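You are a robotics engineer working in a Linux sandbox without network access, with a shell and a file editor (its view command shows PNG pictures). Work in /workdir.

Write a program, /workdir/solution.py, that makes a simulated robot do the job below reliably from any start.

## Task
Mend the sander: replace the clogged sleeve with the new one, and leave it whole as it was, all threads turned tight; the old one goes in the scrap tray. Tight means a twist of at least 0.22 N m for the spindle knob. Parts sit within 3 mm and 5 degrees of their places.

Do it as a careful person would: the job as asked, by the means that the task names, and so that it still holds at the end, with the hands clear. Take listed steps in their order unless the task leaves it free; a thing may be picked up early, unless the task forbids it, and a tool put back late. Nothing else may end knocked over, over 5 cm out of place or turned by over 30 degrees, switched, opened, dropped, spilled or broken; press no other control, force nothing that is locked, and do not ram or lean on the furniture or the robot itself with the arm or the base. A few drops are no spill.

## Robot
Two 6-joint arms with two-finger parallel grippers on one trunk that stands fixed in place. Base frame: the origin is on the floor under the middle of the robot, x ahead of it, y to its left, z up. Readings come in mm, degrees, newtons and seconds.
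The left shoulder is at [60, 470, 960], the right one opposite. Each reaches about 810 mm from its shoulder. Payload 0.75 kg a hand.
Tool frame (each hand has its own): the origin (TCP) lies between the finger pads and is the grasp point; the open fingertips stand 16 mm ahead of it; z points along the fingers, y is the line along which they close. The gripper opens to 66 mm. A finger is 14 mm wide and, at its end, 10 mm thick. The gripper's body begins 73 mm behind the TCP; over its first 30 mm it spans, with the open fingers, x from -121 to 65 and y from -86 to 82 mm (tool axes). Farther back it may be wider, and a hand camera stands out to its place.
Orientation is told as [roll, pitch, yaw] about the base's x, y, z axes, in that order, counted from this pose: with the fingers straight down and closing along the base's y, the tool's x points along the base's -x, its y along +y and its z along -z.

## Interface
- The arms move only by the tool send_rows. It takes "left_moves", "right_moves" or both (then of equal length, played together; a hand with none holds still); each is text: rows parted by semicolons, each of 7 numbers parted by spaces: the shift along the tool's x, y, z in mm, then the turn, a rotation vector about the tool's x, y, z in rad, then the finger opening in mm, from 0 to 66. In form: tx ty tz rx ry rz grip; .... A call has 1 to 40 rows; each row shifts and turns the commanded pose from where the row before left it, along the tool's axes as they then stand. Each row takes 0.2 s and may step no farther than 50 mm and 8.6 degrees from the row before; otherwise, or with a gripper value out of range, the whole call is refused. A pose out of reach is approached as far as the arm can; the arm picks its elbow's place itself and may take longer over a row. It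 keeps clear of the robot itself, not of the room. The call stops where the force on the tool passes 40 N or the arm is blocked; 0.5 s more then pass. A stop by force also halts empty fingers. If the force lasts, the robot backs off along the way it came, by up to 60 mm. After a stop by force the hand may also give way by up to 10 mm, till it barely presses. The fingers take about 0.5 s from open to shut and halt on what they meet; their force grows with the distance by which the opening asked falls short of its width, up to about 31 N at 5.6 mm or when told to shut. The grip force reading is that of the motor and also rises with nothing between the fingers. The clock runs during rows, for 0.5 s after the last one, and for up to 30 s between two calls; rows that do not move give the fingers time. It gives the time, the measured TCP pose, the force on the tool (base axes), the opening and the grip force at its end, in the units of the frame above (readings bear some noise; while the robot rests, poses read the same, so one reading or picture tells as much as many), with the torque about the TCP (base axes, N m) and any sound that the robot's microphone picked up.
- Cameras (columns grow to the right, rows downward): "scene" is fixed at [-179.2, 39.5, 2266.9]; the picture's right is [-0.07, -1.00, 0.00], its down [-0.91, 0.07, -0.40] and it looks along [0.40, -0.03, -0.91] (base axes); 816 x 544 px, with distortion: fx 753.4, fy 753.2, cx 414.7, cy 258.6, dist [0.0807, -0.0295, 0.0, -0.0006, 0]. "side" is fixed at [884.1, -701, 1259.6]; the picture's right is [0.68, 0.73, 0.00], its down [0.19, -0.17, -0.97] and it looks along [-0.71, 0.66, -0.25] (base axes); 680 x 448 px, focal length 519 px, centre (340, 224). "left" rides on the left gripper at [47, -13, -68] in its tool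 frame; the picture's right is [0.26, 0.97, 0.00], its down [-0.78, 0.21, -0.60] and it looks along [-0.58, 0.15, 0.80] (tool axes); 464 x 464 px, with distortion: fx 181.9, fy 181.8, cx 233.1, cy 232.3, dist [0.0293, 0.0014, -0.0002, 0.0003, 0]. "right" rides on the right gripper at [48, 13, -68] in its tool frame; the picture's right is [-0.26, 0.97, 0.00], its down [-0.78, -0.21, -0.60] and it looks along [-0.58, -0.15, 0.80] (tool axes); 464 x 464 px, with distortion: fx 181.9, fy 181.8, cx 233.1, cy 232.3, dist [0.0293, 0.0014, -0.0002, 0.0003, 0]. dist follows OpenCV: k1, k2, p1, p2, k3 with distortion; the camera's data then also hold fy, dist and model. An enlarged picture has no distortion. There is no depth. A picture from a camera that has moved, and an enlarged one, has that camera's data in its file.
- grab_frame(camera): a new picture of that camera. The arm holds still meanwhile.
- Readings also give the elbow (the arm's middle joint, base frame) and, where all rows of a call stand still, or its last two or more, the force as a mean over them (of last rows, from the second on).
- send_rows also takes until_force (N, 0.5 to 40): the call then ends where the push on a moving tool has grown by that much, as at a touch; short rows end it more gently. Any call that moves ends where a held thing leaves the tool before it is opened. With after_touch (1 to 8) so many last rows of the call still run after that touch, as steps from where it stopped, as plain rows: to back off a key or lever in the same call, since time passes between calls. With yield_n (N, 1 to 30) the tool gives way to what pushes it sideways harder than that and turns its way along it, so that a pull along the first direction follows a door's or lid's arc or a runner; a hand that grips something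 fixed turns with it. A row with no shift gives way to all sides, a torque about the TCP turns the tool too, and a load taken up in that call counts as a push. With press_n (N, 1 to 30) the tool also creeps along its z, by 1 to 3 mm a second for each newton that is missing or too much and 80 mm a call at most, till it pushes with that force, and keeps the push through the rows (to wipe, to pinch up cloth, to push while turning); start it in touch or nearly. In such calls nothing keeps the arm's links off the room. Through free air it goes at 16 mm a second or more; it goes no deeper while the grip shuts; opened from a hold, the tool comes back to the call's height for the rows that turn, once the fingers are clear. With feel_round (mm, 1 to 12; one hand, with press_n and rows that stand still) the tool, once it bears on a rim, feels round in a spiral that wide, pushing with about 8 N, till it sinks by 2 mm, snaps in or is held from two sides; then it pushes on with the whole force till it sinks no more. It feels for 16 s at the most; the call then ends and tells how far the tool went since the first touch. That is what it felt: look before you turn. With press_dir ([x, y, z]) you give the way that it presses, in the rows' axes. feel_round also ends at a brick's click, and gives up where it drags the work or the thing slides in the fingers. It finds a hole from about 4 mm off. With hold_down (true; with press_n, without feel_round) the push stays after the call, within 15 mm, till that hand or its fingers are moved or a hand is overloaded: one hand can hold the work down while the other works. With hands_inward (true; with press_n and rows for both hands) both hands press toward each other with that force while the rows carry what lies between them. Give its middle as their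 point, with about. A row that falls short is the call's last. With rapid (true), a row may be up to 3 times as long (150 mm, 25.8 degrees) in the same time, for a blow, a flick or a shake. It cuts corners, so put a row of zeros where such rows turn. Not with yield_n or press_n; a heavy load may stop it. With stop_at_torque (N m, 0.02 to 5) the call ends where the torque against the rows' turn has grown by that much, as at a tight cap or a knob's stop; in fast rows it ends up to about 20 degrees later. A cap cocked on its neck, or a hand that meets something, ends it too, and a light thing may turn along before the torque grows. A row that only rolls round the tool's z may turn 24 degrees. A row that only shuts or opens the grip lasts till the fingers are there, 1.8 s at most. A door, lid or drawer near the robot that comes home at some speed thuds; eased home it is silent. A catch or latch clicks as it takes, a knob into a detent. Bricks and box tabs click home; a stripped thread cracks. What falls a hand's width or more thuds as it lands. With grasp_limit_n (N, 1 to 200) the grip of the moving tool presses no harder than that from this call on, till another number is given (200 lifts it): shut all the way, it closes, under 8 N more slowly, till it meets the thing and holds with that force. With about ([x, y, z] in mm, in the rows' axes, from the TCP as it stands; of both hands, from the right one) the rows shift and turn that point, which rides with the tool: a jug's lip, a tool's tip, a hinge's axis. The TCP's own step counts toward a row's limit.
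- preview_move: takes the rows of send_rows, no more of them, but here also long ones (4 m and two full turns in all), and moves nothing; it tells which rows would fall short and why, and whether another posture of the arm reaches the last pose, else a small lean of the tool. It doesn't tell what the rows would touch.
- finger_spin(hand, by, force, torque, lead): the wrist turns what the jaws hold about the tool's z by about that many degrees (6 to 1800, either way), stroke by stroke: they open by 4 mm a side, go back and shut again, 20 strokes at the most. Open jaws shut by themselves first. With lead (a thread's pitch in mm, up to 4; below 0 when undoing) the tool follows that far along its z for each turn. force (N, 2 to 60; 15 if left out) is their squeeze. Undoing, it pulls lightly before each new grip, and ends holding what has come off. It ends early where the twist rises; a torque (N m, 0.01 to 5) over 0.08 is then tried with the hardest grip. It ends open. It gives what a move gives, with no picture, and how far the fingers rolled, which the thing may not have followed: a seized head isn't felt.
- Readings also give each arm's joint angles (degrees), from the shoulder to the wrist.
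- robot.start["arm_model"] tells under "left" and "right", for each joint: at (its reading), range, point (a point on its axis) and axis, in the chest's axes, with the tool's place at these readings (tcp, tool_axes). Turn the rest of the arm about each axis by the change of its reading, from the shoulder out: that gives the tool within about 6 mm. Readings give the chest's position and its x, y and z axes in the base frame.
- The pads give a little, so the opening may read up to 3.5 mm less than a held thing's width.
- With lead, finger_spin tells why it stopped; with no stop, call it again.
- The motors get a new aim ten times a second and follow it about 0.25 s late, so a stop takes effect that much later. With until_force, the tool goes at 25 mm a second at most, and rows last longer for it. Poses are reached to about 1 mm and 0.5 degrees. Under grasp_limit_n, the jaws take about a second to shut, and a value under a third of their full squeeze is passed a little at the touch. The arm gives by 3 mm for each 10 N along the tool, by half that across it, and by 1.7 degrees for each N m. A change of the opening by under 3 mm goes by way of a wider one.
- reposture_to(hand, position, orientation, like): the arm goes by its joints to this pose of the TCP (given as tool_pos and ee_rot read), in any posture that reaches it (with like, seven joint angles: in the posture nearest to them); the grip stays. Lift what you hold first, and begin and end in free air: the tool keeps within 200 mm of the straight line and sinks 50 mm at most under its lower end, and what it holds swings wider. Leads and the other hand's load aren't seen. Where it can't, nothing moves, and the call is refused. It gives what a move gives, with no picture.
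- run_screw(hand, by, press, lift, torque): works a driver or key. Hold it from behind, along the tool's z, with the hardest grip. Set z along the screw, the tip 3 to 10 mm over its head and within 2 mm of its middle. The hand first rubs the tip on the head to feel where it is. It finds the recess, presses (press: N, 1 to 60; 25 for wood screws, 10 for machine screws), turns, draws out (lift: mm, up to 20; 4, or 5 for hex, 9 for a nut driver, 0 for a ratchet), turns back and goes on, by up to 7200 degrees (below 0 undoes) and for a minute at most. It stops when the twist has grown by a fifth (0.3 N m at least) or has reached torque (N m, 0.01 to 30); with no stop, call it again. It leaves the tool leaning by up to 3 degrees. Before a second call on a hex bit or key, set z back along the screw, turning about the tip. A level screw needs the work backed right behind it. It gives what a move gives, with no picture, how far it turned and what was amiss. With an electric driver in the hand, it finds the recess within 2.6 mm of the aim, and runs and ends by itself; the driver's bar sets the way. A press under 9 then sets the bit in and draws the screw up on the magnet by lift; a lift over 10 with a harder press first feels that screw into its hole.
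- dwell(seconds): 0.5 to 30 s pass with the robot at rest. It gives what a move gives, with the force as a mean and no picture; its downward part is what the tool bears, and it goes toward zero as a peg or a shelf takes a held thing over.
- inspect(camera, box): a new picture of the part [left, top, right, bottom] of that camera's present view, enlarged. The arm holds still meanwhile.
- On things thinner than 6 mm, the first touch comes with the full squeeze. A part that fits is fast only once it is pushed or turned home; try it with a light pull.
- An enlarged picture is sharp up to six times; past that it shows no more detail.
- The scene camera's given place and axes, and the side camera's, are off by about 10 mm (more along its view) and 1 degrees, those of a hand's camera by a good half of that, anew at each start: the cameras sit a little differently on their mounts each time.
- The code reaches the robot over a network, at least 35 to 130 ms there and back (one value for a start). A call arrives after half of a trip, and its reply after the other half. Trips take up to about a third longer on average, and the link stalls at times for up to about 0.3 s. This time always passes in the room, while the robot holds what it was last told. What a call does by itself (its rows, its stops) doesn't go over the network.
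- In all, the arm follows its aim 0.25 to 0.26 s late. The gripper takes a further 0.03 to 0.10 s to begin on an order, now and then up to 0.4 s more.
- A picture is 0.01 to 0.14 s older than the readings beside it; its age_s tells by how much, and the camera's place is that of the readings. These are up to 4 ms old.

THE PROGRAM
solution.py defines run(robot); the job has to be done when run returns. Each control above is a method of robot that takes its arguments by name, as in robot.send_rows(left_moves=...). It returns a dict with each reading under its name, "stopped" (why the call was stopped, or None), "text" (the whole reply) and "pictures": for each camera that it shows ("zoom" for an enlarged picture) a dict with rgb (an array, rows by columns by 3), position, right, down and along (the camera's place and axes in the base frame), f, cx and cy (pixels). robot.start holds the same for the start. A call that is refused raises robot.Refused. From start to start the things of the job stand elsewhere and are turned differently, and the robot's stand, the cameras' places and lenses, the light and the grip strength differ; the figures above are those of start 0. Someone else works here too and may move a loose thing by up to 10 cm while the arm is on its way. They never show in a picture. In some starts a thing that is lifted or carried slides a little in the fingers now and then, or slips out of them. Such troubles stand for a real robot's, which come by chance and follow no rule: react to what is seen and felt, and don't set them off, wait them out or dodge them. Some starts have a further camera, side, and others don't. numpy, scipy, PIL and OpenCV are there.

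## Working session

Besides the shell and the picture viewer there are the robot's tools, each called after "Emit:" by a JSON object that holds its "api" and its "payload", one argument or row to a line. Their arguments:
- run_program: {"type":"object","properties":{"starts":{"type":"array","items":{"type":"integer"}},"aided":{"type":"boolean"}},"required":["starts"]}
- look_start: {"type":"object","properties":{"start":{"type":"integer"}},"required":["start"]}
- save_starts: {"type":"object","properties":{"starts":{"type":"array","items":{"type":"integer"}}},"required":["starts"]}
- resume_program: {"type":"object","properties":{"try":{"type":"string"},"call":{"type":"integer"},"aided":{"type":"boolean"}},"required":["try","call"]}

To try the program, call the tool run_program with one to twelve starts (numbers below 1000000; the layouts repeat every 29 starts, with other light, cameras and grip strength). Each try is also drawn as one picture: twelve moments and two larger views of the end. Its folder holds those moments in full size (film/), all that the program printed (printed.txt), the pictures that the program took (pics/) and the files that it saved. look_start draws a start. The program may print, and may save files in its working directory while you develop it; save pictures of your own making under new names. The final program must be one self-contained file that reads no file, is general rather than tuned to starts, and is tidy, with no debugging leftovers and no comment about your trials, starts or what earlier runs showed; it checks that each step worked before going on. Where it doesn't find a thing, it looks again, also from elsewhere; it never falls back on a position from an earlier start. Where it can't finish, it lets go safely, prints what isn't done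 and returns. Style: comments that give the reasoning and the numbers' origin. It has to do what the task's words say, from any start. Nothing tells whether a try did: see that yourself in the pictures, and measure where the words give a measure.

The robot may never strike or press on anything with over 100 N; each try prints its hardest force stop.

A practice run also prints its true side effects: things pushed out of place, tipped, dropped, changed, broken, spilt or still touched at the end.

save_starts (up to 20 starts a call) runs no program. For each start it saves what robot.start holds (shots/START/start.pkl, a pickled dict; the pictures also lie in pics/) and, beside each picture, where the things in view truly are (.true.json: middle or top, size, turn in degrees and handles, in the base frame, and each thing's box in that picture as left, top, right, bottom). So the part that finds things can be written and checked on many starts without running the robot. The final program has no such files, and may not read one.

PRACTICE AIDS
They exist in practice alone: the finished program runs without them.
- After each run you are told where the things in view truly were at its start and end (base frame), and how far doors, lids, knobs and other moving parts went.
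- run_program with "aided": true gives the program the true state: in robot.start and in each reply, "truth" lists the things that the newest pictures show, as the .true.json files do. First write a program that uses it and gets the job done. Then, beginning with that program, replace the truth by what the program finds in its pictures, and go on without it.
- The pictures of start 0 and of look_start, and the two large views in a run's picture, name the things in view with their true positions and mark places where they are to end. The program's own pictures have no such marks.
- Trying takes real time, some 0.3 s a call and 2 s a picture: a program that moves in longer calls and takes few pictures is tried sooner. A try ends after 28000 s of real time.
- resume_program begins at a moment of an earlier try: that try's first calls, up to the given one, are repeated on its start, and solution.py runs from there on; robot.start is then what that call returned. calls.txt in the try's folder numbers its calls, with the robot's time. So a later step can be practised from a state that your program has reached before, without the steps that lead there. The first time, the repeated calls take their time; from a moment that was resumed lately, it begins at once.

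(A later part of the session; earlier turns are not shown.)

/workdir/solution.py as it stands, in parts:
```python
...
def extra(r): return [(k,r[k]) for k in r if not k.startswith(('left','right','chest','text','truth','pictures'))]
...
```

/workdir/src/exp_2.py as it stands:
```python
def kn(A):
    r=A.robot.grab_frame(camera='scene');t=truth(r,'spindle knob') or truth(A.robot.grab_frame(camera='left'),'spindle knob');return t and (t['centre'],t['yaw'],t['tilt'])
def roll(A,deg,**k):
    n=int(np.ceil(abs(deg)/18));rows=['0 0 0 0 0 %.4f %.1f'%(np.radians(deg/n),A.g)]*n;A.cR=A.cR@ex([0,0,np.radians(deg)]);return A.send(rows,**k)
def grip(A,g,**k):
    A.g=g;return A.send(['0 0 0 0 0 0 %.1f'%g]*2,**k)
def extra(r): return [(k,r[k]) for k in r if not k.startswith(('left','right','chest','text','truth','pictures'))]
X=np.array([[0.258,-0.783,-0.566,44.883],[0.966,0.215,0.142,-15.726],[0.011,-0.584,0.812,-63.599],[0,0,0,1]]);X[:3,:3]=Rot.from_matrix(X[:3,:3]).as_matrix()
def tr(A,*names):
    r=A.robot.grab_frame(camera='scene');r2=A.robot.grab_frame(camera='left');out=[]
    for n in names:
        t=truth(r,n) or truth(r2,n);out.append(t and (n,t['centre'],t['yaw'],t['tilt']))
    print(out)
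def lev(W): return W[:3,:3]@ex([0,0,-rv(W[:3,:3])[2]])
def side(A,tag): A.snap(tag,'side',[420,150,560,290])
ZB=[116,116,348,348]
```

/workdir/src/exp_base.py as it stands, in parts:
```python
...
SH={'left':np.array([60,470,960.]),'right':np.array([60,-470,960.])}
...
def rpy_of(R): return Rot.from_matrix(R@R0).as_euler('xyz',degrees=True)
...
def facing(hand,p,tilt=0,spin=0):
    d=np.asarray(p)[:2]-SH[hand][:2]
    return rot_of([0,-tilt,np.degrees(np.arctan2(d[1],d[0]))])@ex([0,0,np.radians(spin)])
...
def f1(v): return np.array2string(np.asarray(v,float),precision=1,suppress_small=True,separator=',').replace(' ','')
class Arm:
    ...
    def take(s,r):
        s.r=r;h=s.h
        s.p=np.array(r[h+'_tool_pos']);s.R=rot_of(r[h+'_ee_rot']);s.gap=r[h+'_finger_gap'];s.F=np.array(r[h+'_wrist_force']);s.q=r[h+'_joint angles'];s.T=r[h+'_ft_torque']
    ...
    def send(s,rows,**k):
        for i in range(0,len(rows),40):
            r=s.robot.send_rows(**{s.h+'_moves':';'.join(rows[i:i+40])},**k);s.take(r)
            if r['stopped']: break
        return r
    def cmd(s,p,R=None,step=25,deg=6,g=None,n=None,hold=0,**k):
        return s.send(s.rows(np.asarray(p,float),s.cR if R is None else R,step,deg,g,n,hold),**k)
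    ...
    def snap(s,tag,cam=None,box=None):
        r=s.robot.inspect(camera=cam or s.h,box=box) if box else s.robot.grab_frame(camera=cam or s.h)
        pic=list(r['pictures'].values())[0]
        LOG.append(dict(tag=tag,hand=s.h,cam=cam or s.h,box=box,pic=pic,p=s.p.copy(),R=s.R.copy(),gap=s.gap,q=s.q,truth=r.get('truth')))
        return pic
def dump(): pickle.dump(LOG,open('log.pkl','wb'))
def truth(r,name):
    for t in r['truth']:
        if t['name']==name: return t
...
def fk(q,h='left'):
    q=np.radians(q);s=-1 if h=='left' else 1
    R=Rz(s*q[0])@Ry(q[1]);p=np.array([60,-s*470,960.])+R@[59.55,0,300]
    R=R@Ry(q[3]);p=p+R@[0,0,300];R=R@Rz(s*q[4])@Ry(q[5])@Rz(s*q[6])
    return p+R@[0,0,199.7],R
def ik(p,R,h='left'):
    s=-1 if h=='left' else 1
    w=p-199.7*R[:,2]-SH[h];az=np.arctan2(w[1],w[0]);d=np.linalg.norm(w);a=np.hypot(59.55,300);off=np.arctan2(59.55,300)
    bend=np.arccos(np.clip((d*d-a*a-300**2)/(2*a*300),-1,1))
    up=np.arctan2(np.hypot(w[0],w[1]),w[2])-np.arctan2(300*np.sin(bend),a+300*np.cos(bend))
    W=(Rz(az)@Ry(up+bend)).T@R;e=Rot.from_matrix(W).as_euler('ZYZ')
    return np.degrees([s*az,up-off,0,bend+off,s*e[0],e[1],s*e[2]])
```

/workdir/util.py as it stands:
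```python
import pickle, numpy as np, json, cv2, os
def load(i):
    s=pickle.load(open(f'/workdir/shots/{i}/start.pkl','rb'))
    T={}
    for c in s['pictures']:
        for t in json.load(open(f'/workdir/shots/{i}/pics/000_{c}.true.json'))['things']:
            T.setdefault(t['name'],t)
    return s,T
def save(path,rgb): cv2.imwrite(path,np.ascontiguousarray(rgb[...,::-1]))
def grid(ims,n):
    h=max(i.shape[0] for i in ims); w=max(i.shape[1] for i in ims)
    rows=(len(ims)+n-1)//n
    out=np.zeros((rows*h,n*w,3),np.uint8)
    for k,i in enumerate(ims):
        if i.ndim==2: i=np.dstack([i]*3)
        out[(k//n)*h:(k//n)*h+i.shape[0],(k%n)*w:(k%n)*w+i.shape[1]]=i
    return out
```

View /workdir/v/f.png

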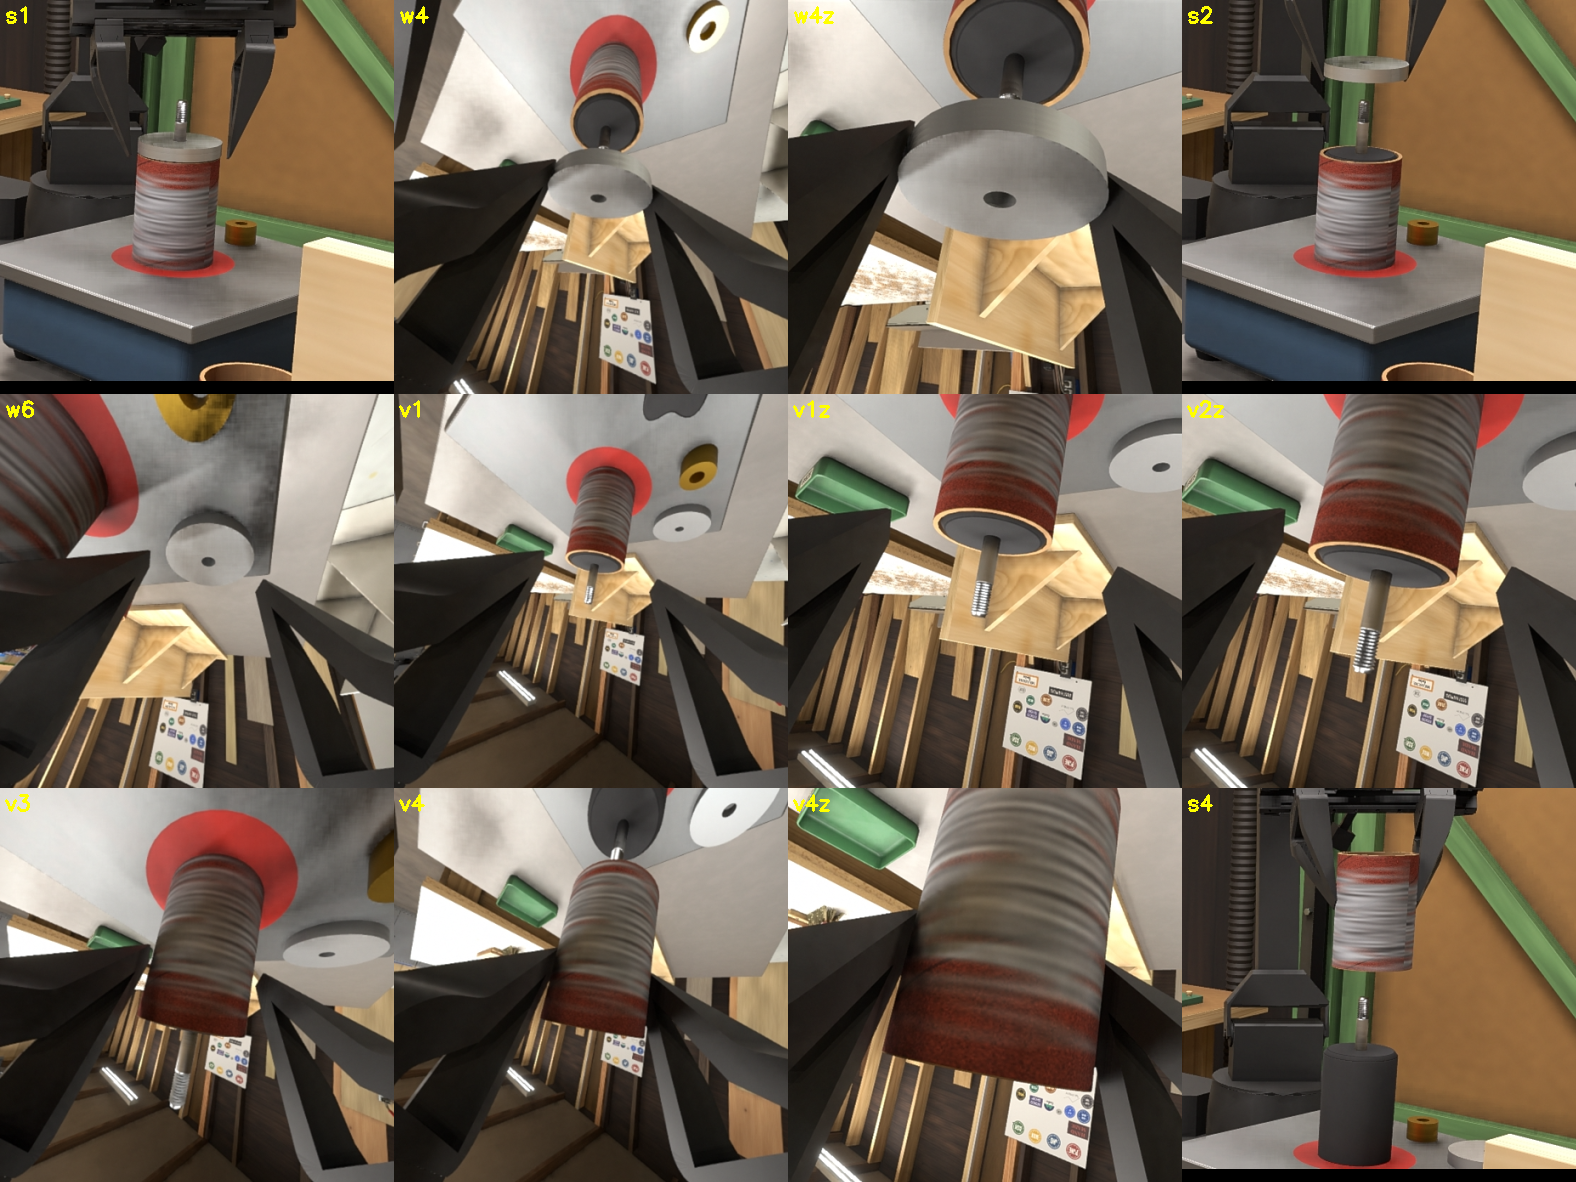

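```bash
cd /workdir && python - <<'E'
import numpy as np
np.set_printoptions(suppress=True,linewidth=200,precision=2)
for r in ('007_start3','007_start32'):
    D=np.load(f'runs/{r}/fr.npy');D=D[:29]
    print(r)
    for j in (0,1,3,5):
        print(j,'cmd',D[:,j]-D[0,j]) if r=='007_start3' else None;print(j,'act',D[:,7+j]-D[0,j])
E
python - <<'E'
import sys;sys.path.insert(0,'/workdir')
from util import *
for i in range(29):
    s,T=load(i);t=T['spindle sander'];c=np.array(t['centre'][:2]);d=c-[60,470]
    f=lambda n:(T[n]['centre'][:2] if n in T else None)
    print(i,c,t['yaw']+90,round(np.degrees(np.arctan2(d[1],d[0]))-(t['yaw']+90)+45),f('new sleeve'),f('scrap tray'))
E
```

```text
007_start3
0 cmd [ 0.    0.15  0.3   0.45  0.6   0.45  0.3   0.15  0.   -0.15 -0.3  -0.45 -0.6  -0.75 -0.9  -0.75 -0.6  -0.45 -0.3  -0.15  0.    0.15  0.3   0.45  0.6   0.45  0.3   0.15  0.  ]
0 act [ 0.   0.3  0.6  0.7  0.7  0.7  0.7  0.6  0.5  0.4  0.   0.  -0.3 -0.3 -0.7 -0.7 -0.5 -0.5  0.   0.   0.1  0.3  0.4  0.4  0.6  0.7  0.6  0.5  0.5]
1 cmd [ 0.    0.35  0.7   1.05  1.4   1.05  0.7   0.35  0.   -0.35 -0.7  -1.05 -1.4  -1.75 -2.1  -1.75 -1.4  -1.05 -0.7  -0.35  0.    0.35  0.7   1.05  1.4   1.05  0.7   0.35  0.  ]
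1 act [ 0.22  0.72  1.12  1.12  1.72  1.72  1.72  1.72  1.72  1.32  1.12  0.92  0.42  0.12 -0.08 -0.18 -0.18 -0.18 -0.18  0.12  0.32  0.62  0.92  1.52  1.82  1.82  1.82  1.82  1.82]
3 cmd [ 0.   0.3  0.6  0.9  1.2  0.9  0.6  0.3  0.  -0.3 -0.6 -0.9 -1.2 -1.5 -1.8 -1.5 -1.2 -0.9 -0.6 -0.3  0.   0.3  0.6  0.9  1.2  0.9  0.6  0.3  0. ]
3 act [ 1.01  0.51  0.31  0.51  1.01  1.01  0.71  0.21 -0.29 -0.29 -0.89 -1.19 -1.29 -1.59 -2.09 -2.09 -2.09 -2.09 -1.19 -1.09 -0.59 -0.29  0.21  0.51  0.61  0.61  0.31  0.11  0.01]
5 cmd [ 0.  -0.3 -0.6 -0.9 -1.2 -0.9 -0.6 -0.3  0.   0.3  0.6  0.9  1.2  1.5  1.8  1.5  1.2  0.9  0.6  0.3  0.  -0.3 -0.6 -0.9 -1.2 -0.9 -0.6 -0.3  0. ]
5 act [ 0.37  0.07  0.37 -0.33 -0.63 -0.53  0.17  0.47  0.87  1.07  1.57  1.77  1.97  2.37  2.67  2.17  2.17  1.97  1.17  1.17  0.67  0.37  0.07 -0.33 -0.43 -0.23  0.57  0.67  0.77]
007_start32
0 act [-0.1  0.   0.5  0.8  0.8  0.8  0.7  0.7  0.4  0.2  0.2  0.1 -0.3 -0.3 -0.6 -0.6 -0.4 -0.3 -0.3 -0.3  0.   0.   0.2  0.5  0.6  0.6  0.6  0.5  0.4]
1 act [ 0.32  0.52  1.22  1.52  1.82  1.92  1.92  1.92  1.82  1.72  1.12  1.02  0.62  0.02 -0.28 -0.28 -0.28 -0.28  0.02  0.02  0.42  0.72  1.02  1.12  1.62  1.62  1.72  1.62  1.62]
3 act [ 0.91  0.91  0.31  0.21  0.31  0.31  0.01  0.01 -0.29 -0.59 -0.89 -1.29 -1.49 -1.49 -1.79 -1.79 -1.79 -1.79 -1.79 -1.69 -1.29 -0.59 -0.09  0.41  0.51  0.61  0.31  0.11 -0.19]
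5 act [ 0.57  0.07  0.57  0.27 -0.23  0.37  0.47  0.27  0.97  1.27  1.57  2.07  2.17  2.07  2.57  2.27  2.27  1.97  1.97  1.67  1.37  0.77  0.27 -0.23 -0.43 -0.03  0.37  0.67  0.77]
0 [357. 145.] -8.0 5 [510.0, -16.0] [445.0, -232.0]
1 [424. 110.] 9.0 -9 [359.0, -71.0] [357.0, -218.0]
2 [419. 104.] 0.0 -1 [447.0, -105.0] [332.0, -250.0]
3 [413. 120.] -17.0 17 [427.0, -61.0] [460.0, -232.0]
4 [417. 162.] 8.0 -4 [421.0, -16.0] [418.0, -185.0]
5 [377. 173.] -2.0 4 [381.0, -34.0] [400.0, -171.0]
6 [419. 121.] 1.0 0 [317.0, -61.0] [340.0, -199.0]
7 [400. 110.] -4.0 2 [417.0, -58.0] [370.0, -247.0]
8 [331.  78.] -7.0 -3 [328.0, -120.0] [274.0, -282.0]
9 [404. 136.] 23.0 -22 [330.0, -68.0] [422.0, -212.0]
10 [377.  84.] 12.0 -18 [412.0, -80.0] [334.0, -219.0]
11 [406. 157.] -14.0 17 [454.0, -47.0] [465.0, -218.0]
12 [409. 138.] -3.0 4 [533.0, -64.0] [325.0, -209.0]
13 [451. 202.] 15.0 -4 [397.0, 10.0] [413.0, -144.0]
14 [405. 115.] -5.0 4 [342.0, -75.0] [478.0, -184.0]
15 [382.  68.] -20.0 14 [340.0, -162.0] [488.0, -279.0]
16 [407. 136.] -20.0 21 [329.0, -71.0] [430.0, -217.0]
17 [408. 123.] -2.0 2 [303.0, -135.0] None
18 [333.  85.] -3.0 -7 [404.0, -88.0] [446.0, -243.0]
19 [381. 137.] -22.0 21 [435.0, -68.0] [444.0, -229.0]
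20 [364.  81.] 14.0 -21 [472.0, -130.0] [449.0, -270.0]
21 [405. 175.] 22.0 -18 [330.0, -15.0] None
22 [398. 112.] 3.0 -5 [483.0, -44.0] [326.0, -198.0]
23 [398. 134.] 15.0 -15 [302.0, -51.0] [400.0, -215.0]
24 [358.  86.] 14.0 -21 [330.0, -123.0] [321.0, -265.0]
25 [408. 155.] -1.0 4 [483.0, -21.0] [344.0, -176.0]
26 [371. 112.] 18.0 -22 [307.0, -115.0] [362.0, -252.0]
27 [405. 165.] -12.0 16 [385.0, -19.0] [498.0, -183.0]
28 [377. 110.] -8.0 4 [414.0, -64.0] [434.0, -268.0]
```

```bash
cd /workdir && cat > src/e10.py <<'E'
DEAD=np.array([.18,.8,0,.42,.15,.25,.15])
def run(robot):
    rng=np.random.default_rng(1);out=[]
    t=truth(robot.start,'spindle sander');S=np.array([*t['centre'][:2],966.])
    A=Arm(robot,'left');R=facing('left',S,30);P=S+185*Z-15*R[:,0]*0
    A.take(robot.reposture_to(hand='left',position=list(P),orientation=list(rpy_of(R))));A.cp=P.copy();A.cR=R
    qc=ik(P,R);sag=np.zeros(7)
    def go(qs):
        rows=[]
        for q in qs: rows+=A.rows(*fk(q))
        A.send(rows)
    for var in 'ABCDE':
        for k in range(7):
            Pt=P+rng.uniform(-7,7,3);qt=ik(Pt,R)
            for it in range(4):
                q=np.array(A.q);e=qt-q;s=np.where(abs(e)>.07,np.sign(e),0)
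                if var in 'AB':
                    qc=qt+sag+s*DEAD;go([qc,qc,qt+sag] if var=='A' else [qc]);q2=np.array(A.q);mv=(q2-q)*s>.15
                    sag=np.where(mv,qc-q2-s*DEAD,np.clip(sag,qc-q2-DEAD,qc-q2+DEAD))
                    if var=='A': qc=qt+sag
                elif var=='C':
                    qc=qc+e;go([qc])
                elif var=='D':
                    go([qt+sag+a*DEAD for a in (1.8,-1.8,1.5,-1.5,1.2,-1.2,.9,-.9,.5,0)]);qc=qt+sag;sag=sag+(qt-np.array(A.q))*(1 if k==0 and it==0 else .7)
                elif var=='E':
                    if it==0: sag=np.zeros(7) if k==0 else sag
                    up=np.array([1,-1,0,-1,1,1,1]);go([qt+sag+up*3*DEAD]*2+[qt+sag+up*DEAD*a for a in(1.5,1,.5,0)]);qc=qt+sag;sag=sag+(qt-np.array(A.q))*(1 if k==0 and it==0 else .7)
                out.append(np.r_[ord(var),k,it,fk(A.q)[0]-Pt,np.array(A.q)-qt,sag,A.r['time']])
                if var in 'A' and it in(0,3): A.snap('%s%d%d'%(var,k,it))
    np.save('sv.npy',out);dump()
E
cat src/exp_base.py src/exp_vis.py src/exp_2.py src/e10.py > solution.py && python -c "import solution"
```

```text
(no output)
```

Emit:
{"api": "run_program", "payload": {
  "starts": [1,4],
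  "aided": true
}}

```text
start 1: the program ran to its end; ended at 249 s after 155 calls; force stops 0; side effects: none; picture: runs/014_start1/film.png
truly, at the start (base frame, mm): spindle sander middle [424.0, 110.0, 984.0], turned -81.0 degrees; new sleeve middle [359.0, -71.0, 926.0], turned 6.0 degrees; drum washer middle [424.0, 110.0, 1047.0], turned -81.0 degrees; spacer collar middle [424.0, 110.0, 1059.0], turned -81.0 degrees; spindle knob middle [424.0, 110.0, 1076.0], turned -81.0 degrees; clogged sleeve middle [424.0, 110.0, 1004.0], turned -81.0 degrees; tray top [357.0, -218.0, 892.0], turned -89.0 degrees; scrap tray middle [357.0, -218.0, 903.0], turned -89.0 degrees; hand brush middle [590.0, -650.0, 939.0], turned -85.0 degrees
truly, at the end (base frame, mm): spindle sander middle [424.0, 110.0, 984.0], turned -81.0 degrees; new sleeve middle [359.0, -71.0, 926.0], turned 6.0 degrees; drum washer middle [424.0, 110.0, 1047.0], turned -81.0 degrees; spacer collar middle [424.0, 110.0, 1059.0], turned -81.0 degrees; spindle knob middle [424.0, 110.0, 1076.0], turned -81.0 degrees; clogged sleeve middle [424.0, 110.0, 1004.0], turned -81.0 degrees; tray top [357.0, -218.0, 892.0], turned -89.0 degrees; scrap tray middle [357.0, -218.0, 903.0], turned -89.0 degrees; hand brush middle [590.0, -650.0, 939.0], turned -85.0 degrees

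start 4: the program ran to its end; ended at 240 s after 155 calls; force stops 0; side effects: none; picture: runs/014_start4/film.png
truly, at the start (base frame, mm): spindle sander middle [417.0, 162.0, 984.0], turned -82.0 degrees; new sleeve middle [421.0, -16.0, 926.0], turned 89.0 degrees; drum washer middle [417.0, 162.0, 1047.0], turned -82.0 degrees; spacer collar middle [417.0, 162.0, 1059.0], turned -82.0 degrees; spindle knob middle [417.0, 162.0, 1076.0], turned -82.0 degrees; clogged sleeve middle [417.0, 162.0, 1004.0], turned -82.0 degrees; tray top [418.0, -185.0, 892.0], turned -107.0 degrees; scrap tray middle [418.0, -185.0, 903.0], turned -107.0 degrees; hand brush middle [590.0, -650.0, 939.0], turned -85.0 degrees
truly, at the end (base frame, mm): spindle sander middle [417.0, 162.0, 984.0], turned -82.0 degrees; new sleeve middle [421.0, -16.0, 926.0], turned 89.0 degrees; drum washer middle [417.0, 162.0, 1047.0], turned -82.0 degrees; spacer collar middle [417.0, 162.0, 1059.0], turned -82.0 degrees; spindle knob middle [417.0, 162.0, 1076.0], turned -82.0 degrees; clogged sleeve middle [417.0, 162.0, 1004.0], turned -82.0 degrees; tray top [418.0, -185.0, 892.0], turned -107.0 degrees; scrap tray middle [418.0, -185.0, 903.0], turned -107.0 degrees; hand brush middle [590.0, -650.0, 939.0], turned -85.0 degrees
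```

```bash
cd /workdir; python - <<'E'
import numpy as np,glob
np.set_printoptions(suppress=True,linewidth=200,precision=2)
for r in sorted(glob.glob('runs/014*')):
    D=np.load(r+'/sv.npy');print(r)
    for v in 'ABCDE':
        d=D[D[:,0]==ord(v)];e=np.linalg.norm(d[:,3:6],axis=1).reshape(7,4)
        print(v,'mean',e[1:].mean(0),'max',e[1:].max(0),'jointrms',np.sqrt((d[4:,6:13]**2).mean(0)),'t',(d[-1,-1]-d[0,-1])/27)
print(D[:16,3:20])
E
```

```text
runs/014_start1
A mean [2.84 2.55 2.9  1.5 ] max [4.42 3.63 5.1  2.86] jointrms [0.15 0.23 0.   0.26 0.13 0.28 0.16] t 1.2481481481481482
B mean [2.64 1.77 2.44 1.8 ] max [3.89 3.37 3.85 3.47] jointrms [0.11 0.23 0.   0.46 0.19 0.36 0.14] t 0.8629629629629628
C mean [5.11 2.19 1.2  1.49] max [8.81 5.05 2.01 2.71] jointrms [0.14 0.46 0.   0.37 0.19 0.21 0.23] t 0.8259259259259261
D mean [1.47 1.72 2.51 1.52] max [1.85 2.37 3.73 2.36] jointrms [0.07 0.16 0.   0.3  0.13 0.33 0.16] t 3.6185185185185182
E mean [2.04 2.17 1.51 2.04] max [2.95 2.87 2.49 3.99] jointrms [0.16 0.21 0.   0.36 0.19 0.24 0.18] t 2.233333333333334
runs/014_start4
A mean [2.14 2.93 1.12 1.64] max [ 3.47 11.46  1.7   2.89] jointrms [0.09 0.16 0.   0.54 0.13 0.42 0.23] t 1.2222222222222223
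B mean [2.71 3.81 2.68 2.65] max [3.29 5.73 3.76 4.1 ] jointrms [0.28 0.3  0.   0.36 0.25 0.4  0.22] t 0.8629629629629632
C mean [3.88 2.17 1.33 1.54] max [7.23 4.95 2.49 2.49] jointrms [0.14 0.42 0.   0.41 0.25 0.25 0.24] t 0.7555555555555555
D mean [2.14 2.11 1.81 1.97] max [4.51 4.46 3.21 2.72] jointrms [0.16 0.19 0.   0.28 0.21 0.21 0.23] t 3.3666666666666663
E mean [1.3  1.87 2.07 1.71] max [1.69 2.54 3.35 2.71] jointrms [0.11 0.26 0.   0.36 0.13 0.25 0.13] t 2.2777777777777777
[[ 1.33 -1.28 -9.43 -0.02  0.88  0.    0.29  0.1   0.12 -0.02  0.02 -0.88  0.   -0.29 -0.1  -0.12  0.02]
 [-0.59  0.76  1.09 -0.02 -0.22  0.    0.09 -0.    0.02 -0.12  0.02 -0.67  0.   -0.39 -0.1  -0.14  0.02]
 [ 1.17  0.35 -2.99 -0.12  0.28  0.    0.09 -0.    0.02 -0.12  0.02 -0.95  0.   -0.48 -0.1  -0.14  0.13]
 [-1.12  0.14  1.09  0.08 -0.22  0.    0.09 -0.    0.02 -0.02 -0.05 -0.73  0.   -0.57 -0.1  -0.14  0.15]
 [-1.22  0.96  0.79  0.03 -0.36  0.    0.34 -0.07 -0.08  0.32 -0.08 -0.38  0.   -0.91 -0.03 -0.06 -0.17]
 [ 0.73 -0.7   0.04  0.03  0.14  0.   -0.16 -0.07 -0.08 -0.18 -0.08 -0.52  0.   -0.75 -0.03  0.03  0.  ]
 [ 0.57  0.32 -0.99  0.03  0.14  0.   -0.06 -0.27  0.12  0.22 -0.08 -0.66  0.   -0.7   0.08 -0.09 -0.22]
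 [ 0.29 -0.1   0.52 -0.07 -0.06  0.    0.04  0.13 -0.18 -0.38 -0.08 -0.6   0.   -0.7  -0.05  0.09  0.15]
 [ 0.65  0.55 -1.83 -0.08  0.01  0.    0.32 -0.06 -0.22  0.01 -0.01 -0.61  0.   -1.01  0.01  0.32  0.14]
 [ 0.07  1.03 11.41 -0.08  0.21  0.   -2.38 -0.06  1.78  0.11  0.07 -0.61  0.    1.37  0.01 -1.46  0.14]
 [ 0.28  0.42  0.07 -0.08  0.21  0.   -0.38  0.04  0.48 -0.19  0.14 -0.82  0.    1.76  0.01 -1.93  0.33]
 [ 1.01 -1.08 -1.95 -0.08  0.21  0.    0.12  0.24 -0.32 -0.19  0.22 -1.03  0.    1.64 -0.08 -1.61  0.51]
 [-0.14 -1.28 -2.36  0.16  0.32  0.   -0.07 -0.07  0.15  0.54  0.06 -1.35  0.    1.72 -0.01 -1.76 -0.03]
 [-0.07  0.37  1.06 -0.04 -0.08  0.   -0.07  0.03  0.05 -0.36  0.1  -1.27  0.    1.79 -0.01 -1.82  0.34]
 [-0.44 -0.19 -1.63 -0.04  0.02  0.    0.23  0.23 -0.05 -0.06  0.1  -1.27  0.    1.57 -0.1  -1.82  0.4 ]
 [ 0.68  0.16  1.62 -0.04  0.02  0.   -0.27 -0.07  0.05  0.24  0.1  -1.27  0.    1.84 -0.03 -1.82  0.31]]
```

```bash
cd /workdir && cat > src/e11.py <<'E'
def run(robot):
    rng=np.random.default_rng(1);out=[]
    t=truth(robot.start,'spindle sander');S=np.array([*t['centre'][:2],966.])
    A=Arm(robot,'left');R=facing('left',S,30);P=S+185*Z
    A.take(robot.reposture_to(hand='left',position=list(P),orientation=list(rpy_of(R))));A.cp=P.copy();A.cR=R
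    u=(S-SH['left'])*[1,1,0];u/=np.linalg.norm(u);B=np.array([u,np.cross(Z,u),Z]);f=open('t.txt','w')
    def go(d,**k):
        t0=A.r['time'];r=A.cmd(A.cp+np.array(d)@B,**k);ex_=[x for x in extra(r) if x[0]!='time' and x[1]]
        print(d,'cmd',f1(B@(A.cp-P)),'res',f1(B@(fk(A.q)[0]-A.cp)),f1(B@(A.p-A.cp)),'dq',f1(np.array(A.q)-ik(A.cp,A.cR)),'F',f1(B@A.F),'dt %.1f'%(r['time']-t0),ex_ or '',file=f)
    for k in range(3): go([0,0,0])
    for d in (20,10,5,2):
        for k in range(2): go([0,0,d]);go([0,0,-d])
    for k in range(8): go([0,0,2])
    for k in range(2): go([0,0,0])
    for k in range(8): go([0,0,-2])
    for d in (10,3):
        for k in range(2): go([d,0,0]);go([-d,0,0])
    for k in range(6): go([1,0,0])
    for k in range(6): go([-1,0,0])
    for k in range(4): go([0,1,0])
    for k in range(4): go([0,-1,0])
E
cat src/exp_base.py src/exp_vis.py src/exp_2.py src/e11.py > solution.py && python -c "import solution"
```

```text
(no output)
```

Emit:
{"api": "run_program", "payload": {
  "starts": [4],
  "aided": true
}}

```text
start 4: the program ran to its end; ended at 52 s after 66 calls; force stops 0; side effects: none; picture: runs/015_start4/film.png
truly, at the start (base frame, mm): spindle sander middle [417.0, 162.0, 984.0], turned -82.0 degrees; new sleeve middle [421.0, -16.0, 926.0], turned 89.0 degrees; drum washer middle [417.0, 162.0, 1047.0], turned -82.0 degrees; spacer collar middle [417.0, 162.0, 1059.0], turned -82.0 degrees; spindle knob middle [417.0, 162.0, 1076.0], turned -82.0 degrees; clogged sleeve middle [417.0, 162.0, 1004.0], turned -82.0 degrees; tray top [418.0, -185.0, 892.0], turned -107.0 degrees; scrap tray middle [418.0, -185.0, 903.0], turned -107.0 degrees; hand brush middle [590.0, -650.0, 939.0], turned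 -85.0 degrees
truly, at the end (base frame, mm): spindle sander middle [417.0, 162.0, 984.0], turned -82.0 degrees; new sleeve middle [421.0, -16.0, 926.0], turned 89.0 degrees; drum washer middle [417.0, 162.0, 1047.0], turned -82.0 degrees; spacer collar middle [417.0, 162.0, 1059.0], turned -82.0 degrees; spindle knob middle [417.0, 162.0, 1076.0], turned -82.0 degrees; clogged sleeve middle [417.0, 162.0, 1004.0], turned -82.0 degrees; tray top [418.0, -185.0, 892.0], turned -107.0 degrees; scrap tray middle [418.0, -185.0, 903.0], turned -107.0 degrees; hand brush middle [590.0, -650.0, 939.0], turned -85.0 degrees
```

```bash
cd /workdir && cat runs/015_start4/t.txt
```

```text
[0, 0, 0] cmd [0.,0.,0.] res [3.7,-0.6,-14.4] [3.7,-0.6,-15.4] dq [0.1,1.5,0.,0.2,-0.1,0.3,0.4] F [3.6,0.1,1.9] dt 0.7 
[0, 0, 0] cmd [0.,0.,0.] res [3.5,-0.6,-15.1] [3.6,-0.6,-15.3] dq [0.1,1.5,0.,0.3,-0.1,0.3,0.4] F [3.8,-0.6,2.9] dt 0.8 
[0, 0, 0] cmd [0.,0.,0.] res [3.5,-0.6,-15.1] [3.6,-0.5,-15.3] dq [0.1,1.5,0.,0.3,-0.1,0.3,0.4] F [4.1,0.2,0.7] dt 0.7 
[0, 0, 20] cmd [0.,0.,20.] res [0.3,-0.6,-12.8] [0.3,-0.5,-13.3] dq [0.1,0.4,0.,1.5,-0.1,-0.4,0.3] F [-1.1,0.4,-1.6] dt 0.8 
[0, 0, -20] cmd [0.,0.,0.] res [1.3,-0.6,-14.2] [1.2,-0.7,-13.3] dq [0.1,1.,0.,0.8,-0.1,0.2,0.3] F [4.,0.4,1.4] dt 0.7 
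[0, 0, 20] cmd [0.,0.,20.] res [-1.4,-0.6,-11.5] [-2.,-1.1,-11.3] dq [0.1,-0.1,0.,2.,-0.1,-0.7,0.3] F [-2.4,-0.7,-3.] dt 0.8 
[0, 0, -20] cmd [0.,0.,0.] res [0.9,0.2,-12.9] [1.8,0.,-13.2] dq [0.,0.9,0.,0.7,-0.1,0.3,0.3] F [4.,-0.,1.5] dt 0.7 
[0, 0, 10] cmd [0.,0.,10.] res [-0.1,0.2,-13.7] [1.2,0.4,-13.8] dq [0.,0.4,0.,1.6,-0.1,-0.4,0.3] F [-0.6,0.1,-1.1] dt 0.8 
[0, 0, -10] cmd [0.,0.,0.] res [1.7,0.2,-11.9] [1.9,0.2,-12.] dq [0.,0.9,0.,0.6,-0.1,0.1,0.3] F [3.,-0.2,2.] dt 0.8 
[0, 0, 10] cmd [0.,0.,10.] res [0.1,0.2,-13.] [0.2,0.2,-14.5] dq [0.,0.4,0.,1.5,-0.1,-0.4,0.3] F [-1.,0.2,-1.9] dt 0.8 
[0, 0, -10] cmd [0.,0.,0.] res [1.6,0.2,-11.4] [1.2,0.3,-10.6] dq [0.,0.9,0.,0.5,-0.1,0.2,0.3] F [3.3,-0.5,1.8] dt 0.8 
[0, 0, 5] cmd [0.,0.,5.] res [1.2,0.2,-13.1] [1.9,-0.6,-14.4] dq [0.,0.7,0.,1.2,-0.1,-0.4,0.3] F [-2.1,0.1,-1.9] dt 0.7 
[0, 0, -5] cmd [0.,0.,0.] res [1.8,0.2,-9.] [1.5,-0.7,-8.9] dq [0.,0.9,0.,0.1,-0.1,0.4,0.3] F [2.8,0.4,2.4] dt 0.8 
[0, 0, 5] cmd [0.,0.,5.] res [1.1,0.2,-10.9] [1.,0.1,-11.4] dq [0.,0.7,0.,0.8,-0.1,-0.1,0.3] F [-1.9,0.6,-2.2] dt 0.7 
[0, 0, -5] cmd [0.,0.,0.] res [1.8,0.2,-7.8] [0.9,-0.3,-8.7] dq [0.,0.9,0.,-0.1,-0.1,0.5,0.3] F [1.3,0.3,2.1] dt 0.8 
[0, 0, 2] cmd [0.,0.,2.] res [1.8,0.2,-9.8] [0.9,-0.3,-10.8] dq [0.,0.8,0.,0.4,-0.1,0.1,0.3] F [-1.5,0.7,-1.5] dt 0.7 
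[0, 0, -2] cmd [0.,0.,0.] res [2.,0.2,-8.3] [1.1,-0.2,-8.9] dq [0.,0.9,0.,-0.,-0.1,0.4,0.3] F [1.1,-0.2,1.7] dt 0.8 
[0, 0, 2] cmd [0.,0.,2.] res [2.,1.,-10.3] [2.5,0.3,-10.] dq [-0.1,0.8,0.,0.5,-0.1,-0.,0.2] F [0.3,-0.2,-0.2] dt 0.7 
[0, 0, -2] cmd [0.,0.,0.] res [1.5,1.,-10.8] [1.8,0.7,-9.1] dq [-0.1,0.9,0.,0.4,-0.1,0.3,0.2] F [2.7,-0.3,2.1] dt 0.8 
[0, 0, 2] cmd [0.,0.,2.] res [1.5,1.,-12.8] [1.8,0.7,-11.2] dq [-0.1,0.8,0.,0.9,-0.1,-0.1,0.2] F [0.1,0.8,-0.3] dt 0.8 
[0, 0, 2] cmd [0.,0.,4.] res [1.1,1.,-13.3] [1.6,1.,-14.1] dq [-0.1,0.7,0.,1.1,-0.1,-0.3,0.2] F [-0.6,-0.1,-0.8] dt 0.7 
[0, 0, 2] cmd [0.,0.,6.] res [1.4,1.,-11.7] [1.7,0.4,-11.8] dq [-0.1,0.6,0.,1.1,-0.1,-0.4,0.2] F [-2.3,0.4,-1.7] dt 0.8 
[0, 0, 2] cmd [0.,0.,8.] res [1.,1.,-10.5] [0.9,0.2,-11.5] dq [-0.1,0.5,0.,1.,-0.1,-0.3,0.2] F [-3.1,0.4,-2.1] dt 0.7 
[0, 0, 2] cmd [0.,0.,10.] res [0.4,1.,-10.] [-0.,0.5,-9.7] dq [-0.1,0.4,0.,1.,-0.1,-0.2,0.2] F [-2.9,0.3,-1.8] dt 0.8 
[0, 0, 2] cmd [0.,0.,12.] res [0.4,1.,-7.9] [-0.8,0.2,-8.] dq [-0.1,0.3,0.,0.9,-0.1,-0.3,0.2] F [-3.4,0.4,-2.1] dt 0.8 
[0, 0, 2] cmd [0.,0.,14.] res [0.4,1.,-7.8] [0.7,1.4,-7.6] dq [-0.1,0.4,0.,0.7,-0.1,-0.1,0.2] F [-3.7,-0.8,-2.7] dt 0.7 
[0, 0, 2] cmd [0.,0.,16.] res [0.,0.7,-8.3] [0.3,0.8,-8.3] dq [-0.1,0.2,0.,1.,0.,-0.2,0.2] F [-3.7,-0.7,-3.1] dt 0.7 
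[0, 0, 0] cmd [0.,0.,16.] res [0.,0.7,-8.3] [0.3,0.8,-8.2] dq [-0.1,0.2,0.,1.,0.,-0.2,0.2] F [-3.1,-1.1,-3.2] dt 0.8 
[0, 0, 0] cmd [0.,0.,16.] res [0.2,0.7,-7.7] [0.3,0.8,-8.2] dq [-0.1,0.2,0.,0.9,0.,-0.2,0.2] F [-3.,0.2,-1.9] dt 0.8 
[0, 0, -2] cmd [0.,0.,14.] res [0.3,0.7,-1.1] [0.5,-0.1,-1.8] dq [-0.1,0.7,0.,-1.,0.,1.2,0.2] F [-2.8,-1.1,-2.6] dt 1.7 
[0, 0, -2] cmd [0.,0.,12.] res [0.4,-0.1,0.4] [1.6,0.2,-0.2] dq [0.,0.8,0.,-1.4,0.,1.5,0.2] F [0.2,0.6,1.4] dt 0.7 
[0, 0, -2] cmd [0.,0.,10.] res [0.9,-0.1,0.9] [0.9,0.6,0.9] dq [0.,0.9,0.,-1.7,0.,1.7,0.2] F [0.6,-1.3,1.6] dt 0.9 
[0, 0, -2] cmd [0.,0.,8.] res [1.5,-0.1,-2.] [1.4,0.4,-2.] dq [0.,1.,0.,-1.3,0.,1.4,0.2] F [1.6,-0.3,1.8] dt 0.7 
[0, 0, -2] cmd [0.,0.,6.] res [2.1,-0.1,-2.] [1.2,0.9,-1.6] dq [0.,1.1,0.,-1.4,0.,1.4,0.2] F [1.6,0.,2.6] dt 0.8 
[0, 0, -2] cmd [0.,0.,4.] res [2.1,0.2,-4.] [2.2,0.5,-3.9] dq [0.,1.2,0.,-1.3,-0.1,1.4,0.2] F [1.3,0.6,1.3] dt 0.7 
[0, 0, -2] cmd [0.,0.,2.] res [2.2,0.2,-2.5] [2.4,0.5,-2.4] dq [0.,1.3,0.,-1.7,-0.1,1.8,0.2] F [2.4,-0.7,2.1] dt 0.8 
[0, 0, -2] cmd [0.,0.,0.] res [2.4,0.2,-5.6] [2.3,0.4,-5.9] dq [0.,1.4,0.,-1.3,-0.1,1.6,0.2] F [2.9,-0.9,2.2] dt 0.7 
[10, 0, 0] cmd [10.,0.,0.] res [-0.1,0.2,-1.4] [0.9,0.1,-1.3] dq [0.,0.6,0.,-0.9,-0.1,1.3,0.2] F [-3.,0.,-1.8] dt 0.8 
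[-10, 0, 0] cmd [0.,0.,0.] res [4.8,0.2,-9.8] [4.5,-0.8,-8.9] dq [0.,2.,0.,-1.4,-0.1,1.5,0.2] F [4.2,-0.1,1.4] dt 0.8 
[10, 0, 0] cmd [10.,0.,0.] res [-0.2,0.2,-0.9] [0.,0.6,-1.5] dq [0.,0.6,0.,-1.,-0.1,1.4,0.2] F [-3.7,0.5,-2.7] dt 0.7 
[-10, 0, 0] cmd [0.,0.,0.] res [5.1,-0.6,-7.7] [5.3,1.2,-8.1] dq [0.1,2.1,0.,-1.9,-0.1,1.8,0.2] F [4.4,0.4,2.1] dt 0.8 
[3, 0, 0] cmd [3.,-0.,0.] res [2.3,-0.6,-8.2] [2.5,1.,-8.1] dq [0.1,1.5,0.,-1.,-0.1,1.5,0.2] F [2.,0.7,1.3] dt 0.7 
[-3, 0, 0] cmd [0.,0.,0.] res [4.,-0.6,-8.8] [3.7,-0.5,-7.9] dq [0.1,1.8,0.,-1.3,-0.1,1.5,0.2] F [3.3,0.1,2.6] dt 0.8 
[3, 0, 0] cmd [3.,-0.,0.] res [1.3,-0.6,-7.4] [1.2,0.6,-7.5] dq [0.1,1.2,0.,-0.7,-0.1,1.3,0.2] F [-1.5,0.3,-1.5] dt 0.7 
[-3, 0, 0] cmd [0.,0.,0.] res [4.2,-0.6,-8.1] [3.3,-1.1,-8.7] dq [0.1,1.8,0.,-1.4,-0.1,1.5,0.2] F [4.5,0.2,1.6] dt 0.8 
[1, 0, 0] cmd [1.,0.,0.] res [3.2,-0.6,-8.1] [2.3,-1.1,-8.6] dq [0.1,1.6,0.,-1.2,-0.1,1.4,0.2] F [2.3,0.,0.] dt 0.7 
[1, 0, 0] cmd [2.,0.,0.] res [2.2,-0.6,-8.1] [1.3,-1.1,-8.5] dq [0.1,1.4,0.,-0.9,-0.1,1.4,0.2] F [0.7,0.4,0.2] dt 0.8 
[1, 0, 0] cmd [3.,0.,0.] res [1.2,-0.6,-8.1] [0.3,-1.1,-8.3] dq [0.1,1.2,0.,-0.6,-0.1,1.3,0.2] F [-0.9,0.4,-1.3] dt 0.7 
[1, 0, 0] cmd [4.,0.,0.] res [0.3,-0.6,-7.4] [0.5,-0.3,-6.7] dq [0.1,1.,0.,-0.4,-0.1,1.2,0.2] F [-0.7,0.8,-1.3] dt 0.8 
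[1, 0, 0] cmd [5.,0.,0.] res [-0.5,-0.6,-6.7] [-0.7,-2.2,-5.2] dq [0.1,0.8,0.,-0.3,-0.1,1.2,0.2] F [-2.2,0.3,-0.8] dt 0.7 
[1, 0, 0] cmd [6.,0.,0.] res [-0.9,-0.6,-4.7] [-0.3,-2.1,-4.5] dq [0.1,0.6,0.,-0.3,-0.1,1.1,0.2] F [-2.5,0.3,-1.3] dt 0.8 
[-1, 0, 0] cmd [5.,0.,0.] res [0.1,-0.6,-4.7] [0.7,-2.1,-4.3] dq [0.1,0.8,0.,-0.6,-0.1,1.2,0.2] F [-1.6,0.3,-0.6] dt 0.7 
[-1, 0, 0] cmd [4.,0.,0.] res [1.1,-0.6,-4.7] [1.7,-2.1,-4.3] dq [0.1,1.,0.,-0.8,-0.1,1.2,0.2] F [-0.7,1.5,-0.2] dt 0.8 
[-1, 0, 0] cmd [3.,0.,0.] res [2.1,-0.6,-4.7] [2.8,-2.,-4.2] dq [0.1,1.2,0.,-1.1,-0.1,1.3,0.2] F [0.5,0.5,0.6] dt 0.8 
[-1, 0, 0] cmd [2.,0.,0.] res [2.9,0.2,-5.4] [2.6,-0.1,-6.2] dq [0.,1.4,0.,-1.3,-0.1,1.4,0.2] F [3.5,-1.,1.3] dt 0.7 
[-1, 0, 0] cmd [1.,0.,0.] res [3.3,0.2,-7.4] [3.5,0.3,-7.1] dq [0.,1.6,0.,-1.3,-0.1,1.4,0.2] F [3.4,0.,2.] dt 0.8 
[-1, 0, 0] cmd [0.,0.,0.] res [3.5,0.2,-8.6] [5.4,0.8,-8.9] dq [0.,1.7,0.,-1.2,-0.1,1.5,0.2] F [4.7,-0.1,1.9] dt 0.7 
[0, 1, 0] cmd [-0.,1.,0.] res [3.5,-0.8,-8.6] [5.2,-0.2,-8.8] dq [0.2,1.7,0.,-1.2,-0.2,1.5,0.4] F [5.5,-0.1,2.3] dt 0.8 
[0, 1, 0] cmd [-0.,2.,0.] res [3.5,-1.8,-8.6] [5.2,-1.2,-8.8] dq [0.3,1.7,0.,-1.2,-0.3,1.5,0.5] F [3.8,-0.7,1.8] dt 0.7 
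[0, 1, 0] cmd [-0.,3.,0.] res [3.7,-2.3,-9.6] [4.,-2.1,-8.8] dq [0.4,1.7,0.,-1.,-0.2,1.3,0.6] F [2.2,-0.6,0.8] dt 0.8 
[0, 1, 0] cmd [-0.,4.,0.] res [3.7,-2.,-9.6] [4.7,-1.,-9.3] dq [0.3,1.7,0.,-1.,-0.2,1.3,0.6] F [1.,0.5,-0.5] dt 0.7 
[0, -1, 0] cmd [-0.,3.,0.] res [3.7,-1.,-9.6] [4.7,-0.,-9.1] dq [0.2,1.7,0.,-1.,-0.1,1.3,0.5] F [1.9,-0.5,-1.] dt 0.8 
[0, -1, 0] cmd [-0.,2.,0.] res [3.4,0.,-8.8] [4.6,0.9,-8.9] dq [0.,1.6,0.,-1.,-0.1,1.3,0.3] F [1.2,-0.,-0.7] dt 0.7 
[0, -1, 0] cmd [-0.,1.,0.] res [3.6,1.,-8.1] [3.8,1.2,-9.] dq [-0.1,1.6,0.,-1.1,0.,1.3,0.2] F [0.6,0.2,-0.5] dt 0.8 
[0, -1, 0] cmd [0.,0.,0.] res [3.6,0.4,-8.1] [4.1,0.5,-8.3] dq [-0.1,1.6,0.,-1.1,0.1,1.3,0.] F [1.1,0.6,-0.9] dt 0.8 
```

```bash
cd /workdir && python - <<'E'
from util import *
s,T=load(0);f=lambda p:{k:(v if k!='rgb' else v.shape) for k,v in p.items()}
print(f(s['pictures']['side']))
L=pickle.load(open('runs/013_start0/log.pkl','rb'))
for l in L:
    if l['tag'] in('s4','v4','v4z'): print(l['tag'],l['box'],f(l['pic']))
ims=[]
for l in L:
    if l['tag']=='s4': a=cv2.resize(l['pic']['rgb'][200:,250:430],None,fx=2.4,fy=2.4,interpolation=cv2.INTER_CUBIC);ims.append(a)
    if l['tag']=='v2z': ims.append(cv2.resize(l['pic']['rgb'][140:380,130:340],None,fx=2.5,fy=2.5,interpolation=cv2.INTER_CUBIC))
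L=pickle.load(open('runs/011_start0/log.pkl','rb'))
for l in L:
    if l['tag']=='c4z': ims.append(cv2.resize(l['pic']['rgb'][30:270,180:340],None,fx=2.5,fy=2.5,interpolation=cv2.INTER_CUBIC))
save('v/f.png',grid(ims,3))
E
```

```text
{'position': array([ 884.1, -701. , 1259.6]), 'right': array([0.6794, 0.7338, 0.    ]), 'down': array([ 0.1851, -0.1713, -0.9677]), 'along': array([-0.71  ,  0.6575, -0.2522]), 'f': 519.0, 'cx': 340.0, 'cy': 224.0, 'age_s': 0.039, 'rgb': (448, 680, 3)}
v4 None {'position': array([ 287.1,  200.5, 1176.7]), 'right': array([ 0.6025,  0.7715, -0.2043]), 'down': array([0.226 , 0.0806, 0.9708]), 'along': array([ 0.7655, -0.6311, -0.1258]), 'f': 181.9, 'cx': 233.1, 'cy': 232.3, 'fy': 181.8, 'dist': array([ 0.0293,  0.0014, -0.0002,  0.0003,  0.    ]), 'model': 'radial', 'age_s': 0.021, 'rgb': (464, 464, 3)}
v4z [116, 116, 348, 348] {'position': array([ 287.1,  200.5, 1176.7]), 'right': array([ 0.6025,  0.7715, -0.2043]), 'down': array([0.226 , 0.0806, 0.9708]), 'along': array([ 0.7655, -0.6311, -0.1258]), 'f': 367.8, 'cx': 234.2, 'cy': 232.5, 'age_s': 0.018, 'rgb': (464, 464, 3)}
s4 [420, 110, 560, 250] {'position': array([ 884.1, -701. , 1259.6]), 'right': array([0.6794, 0.7338, 0.    ]), 'down': array([ 0.1851, -0.1713, -0.9677]), 'along': array([-0.71  ,  0.6575, -0.2522]), 'f': 1660.8, 'cx': -140.0, 'cy': 364.8, 'age_s': 0.026, 'rgb': (448, 680, 3)}
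```

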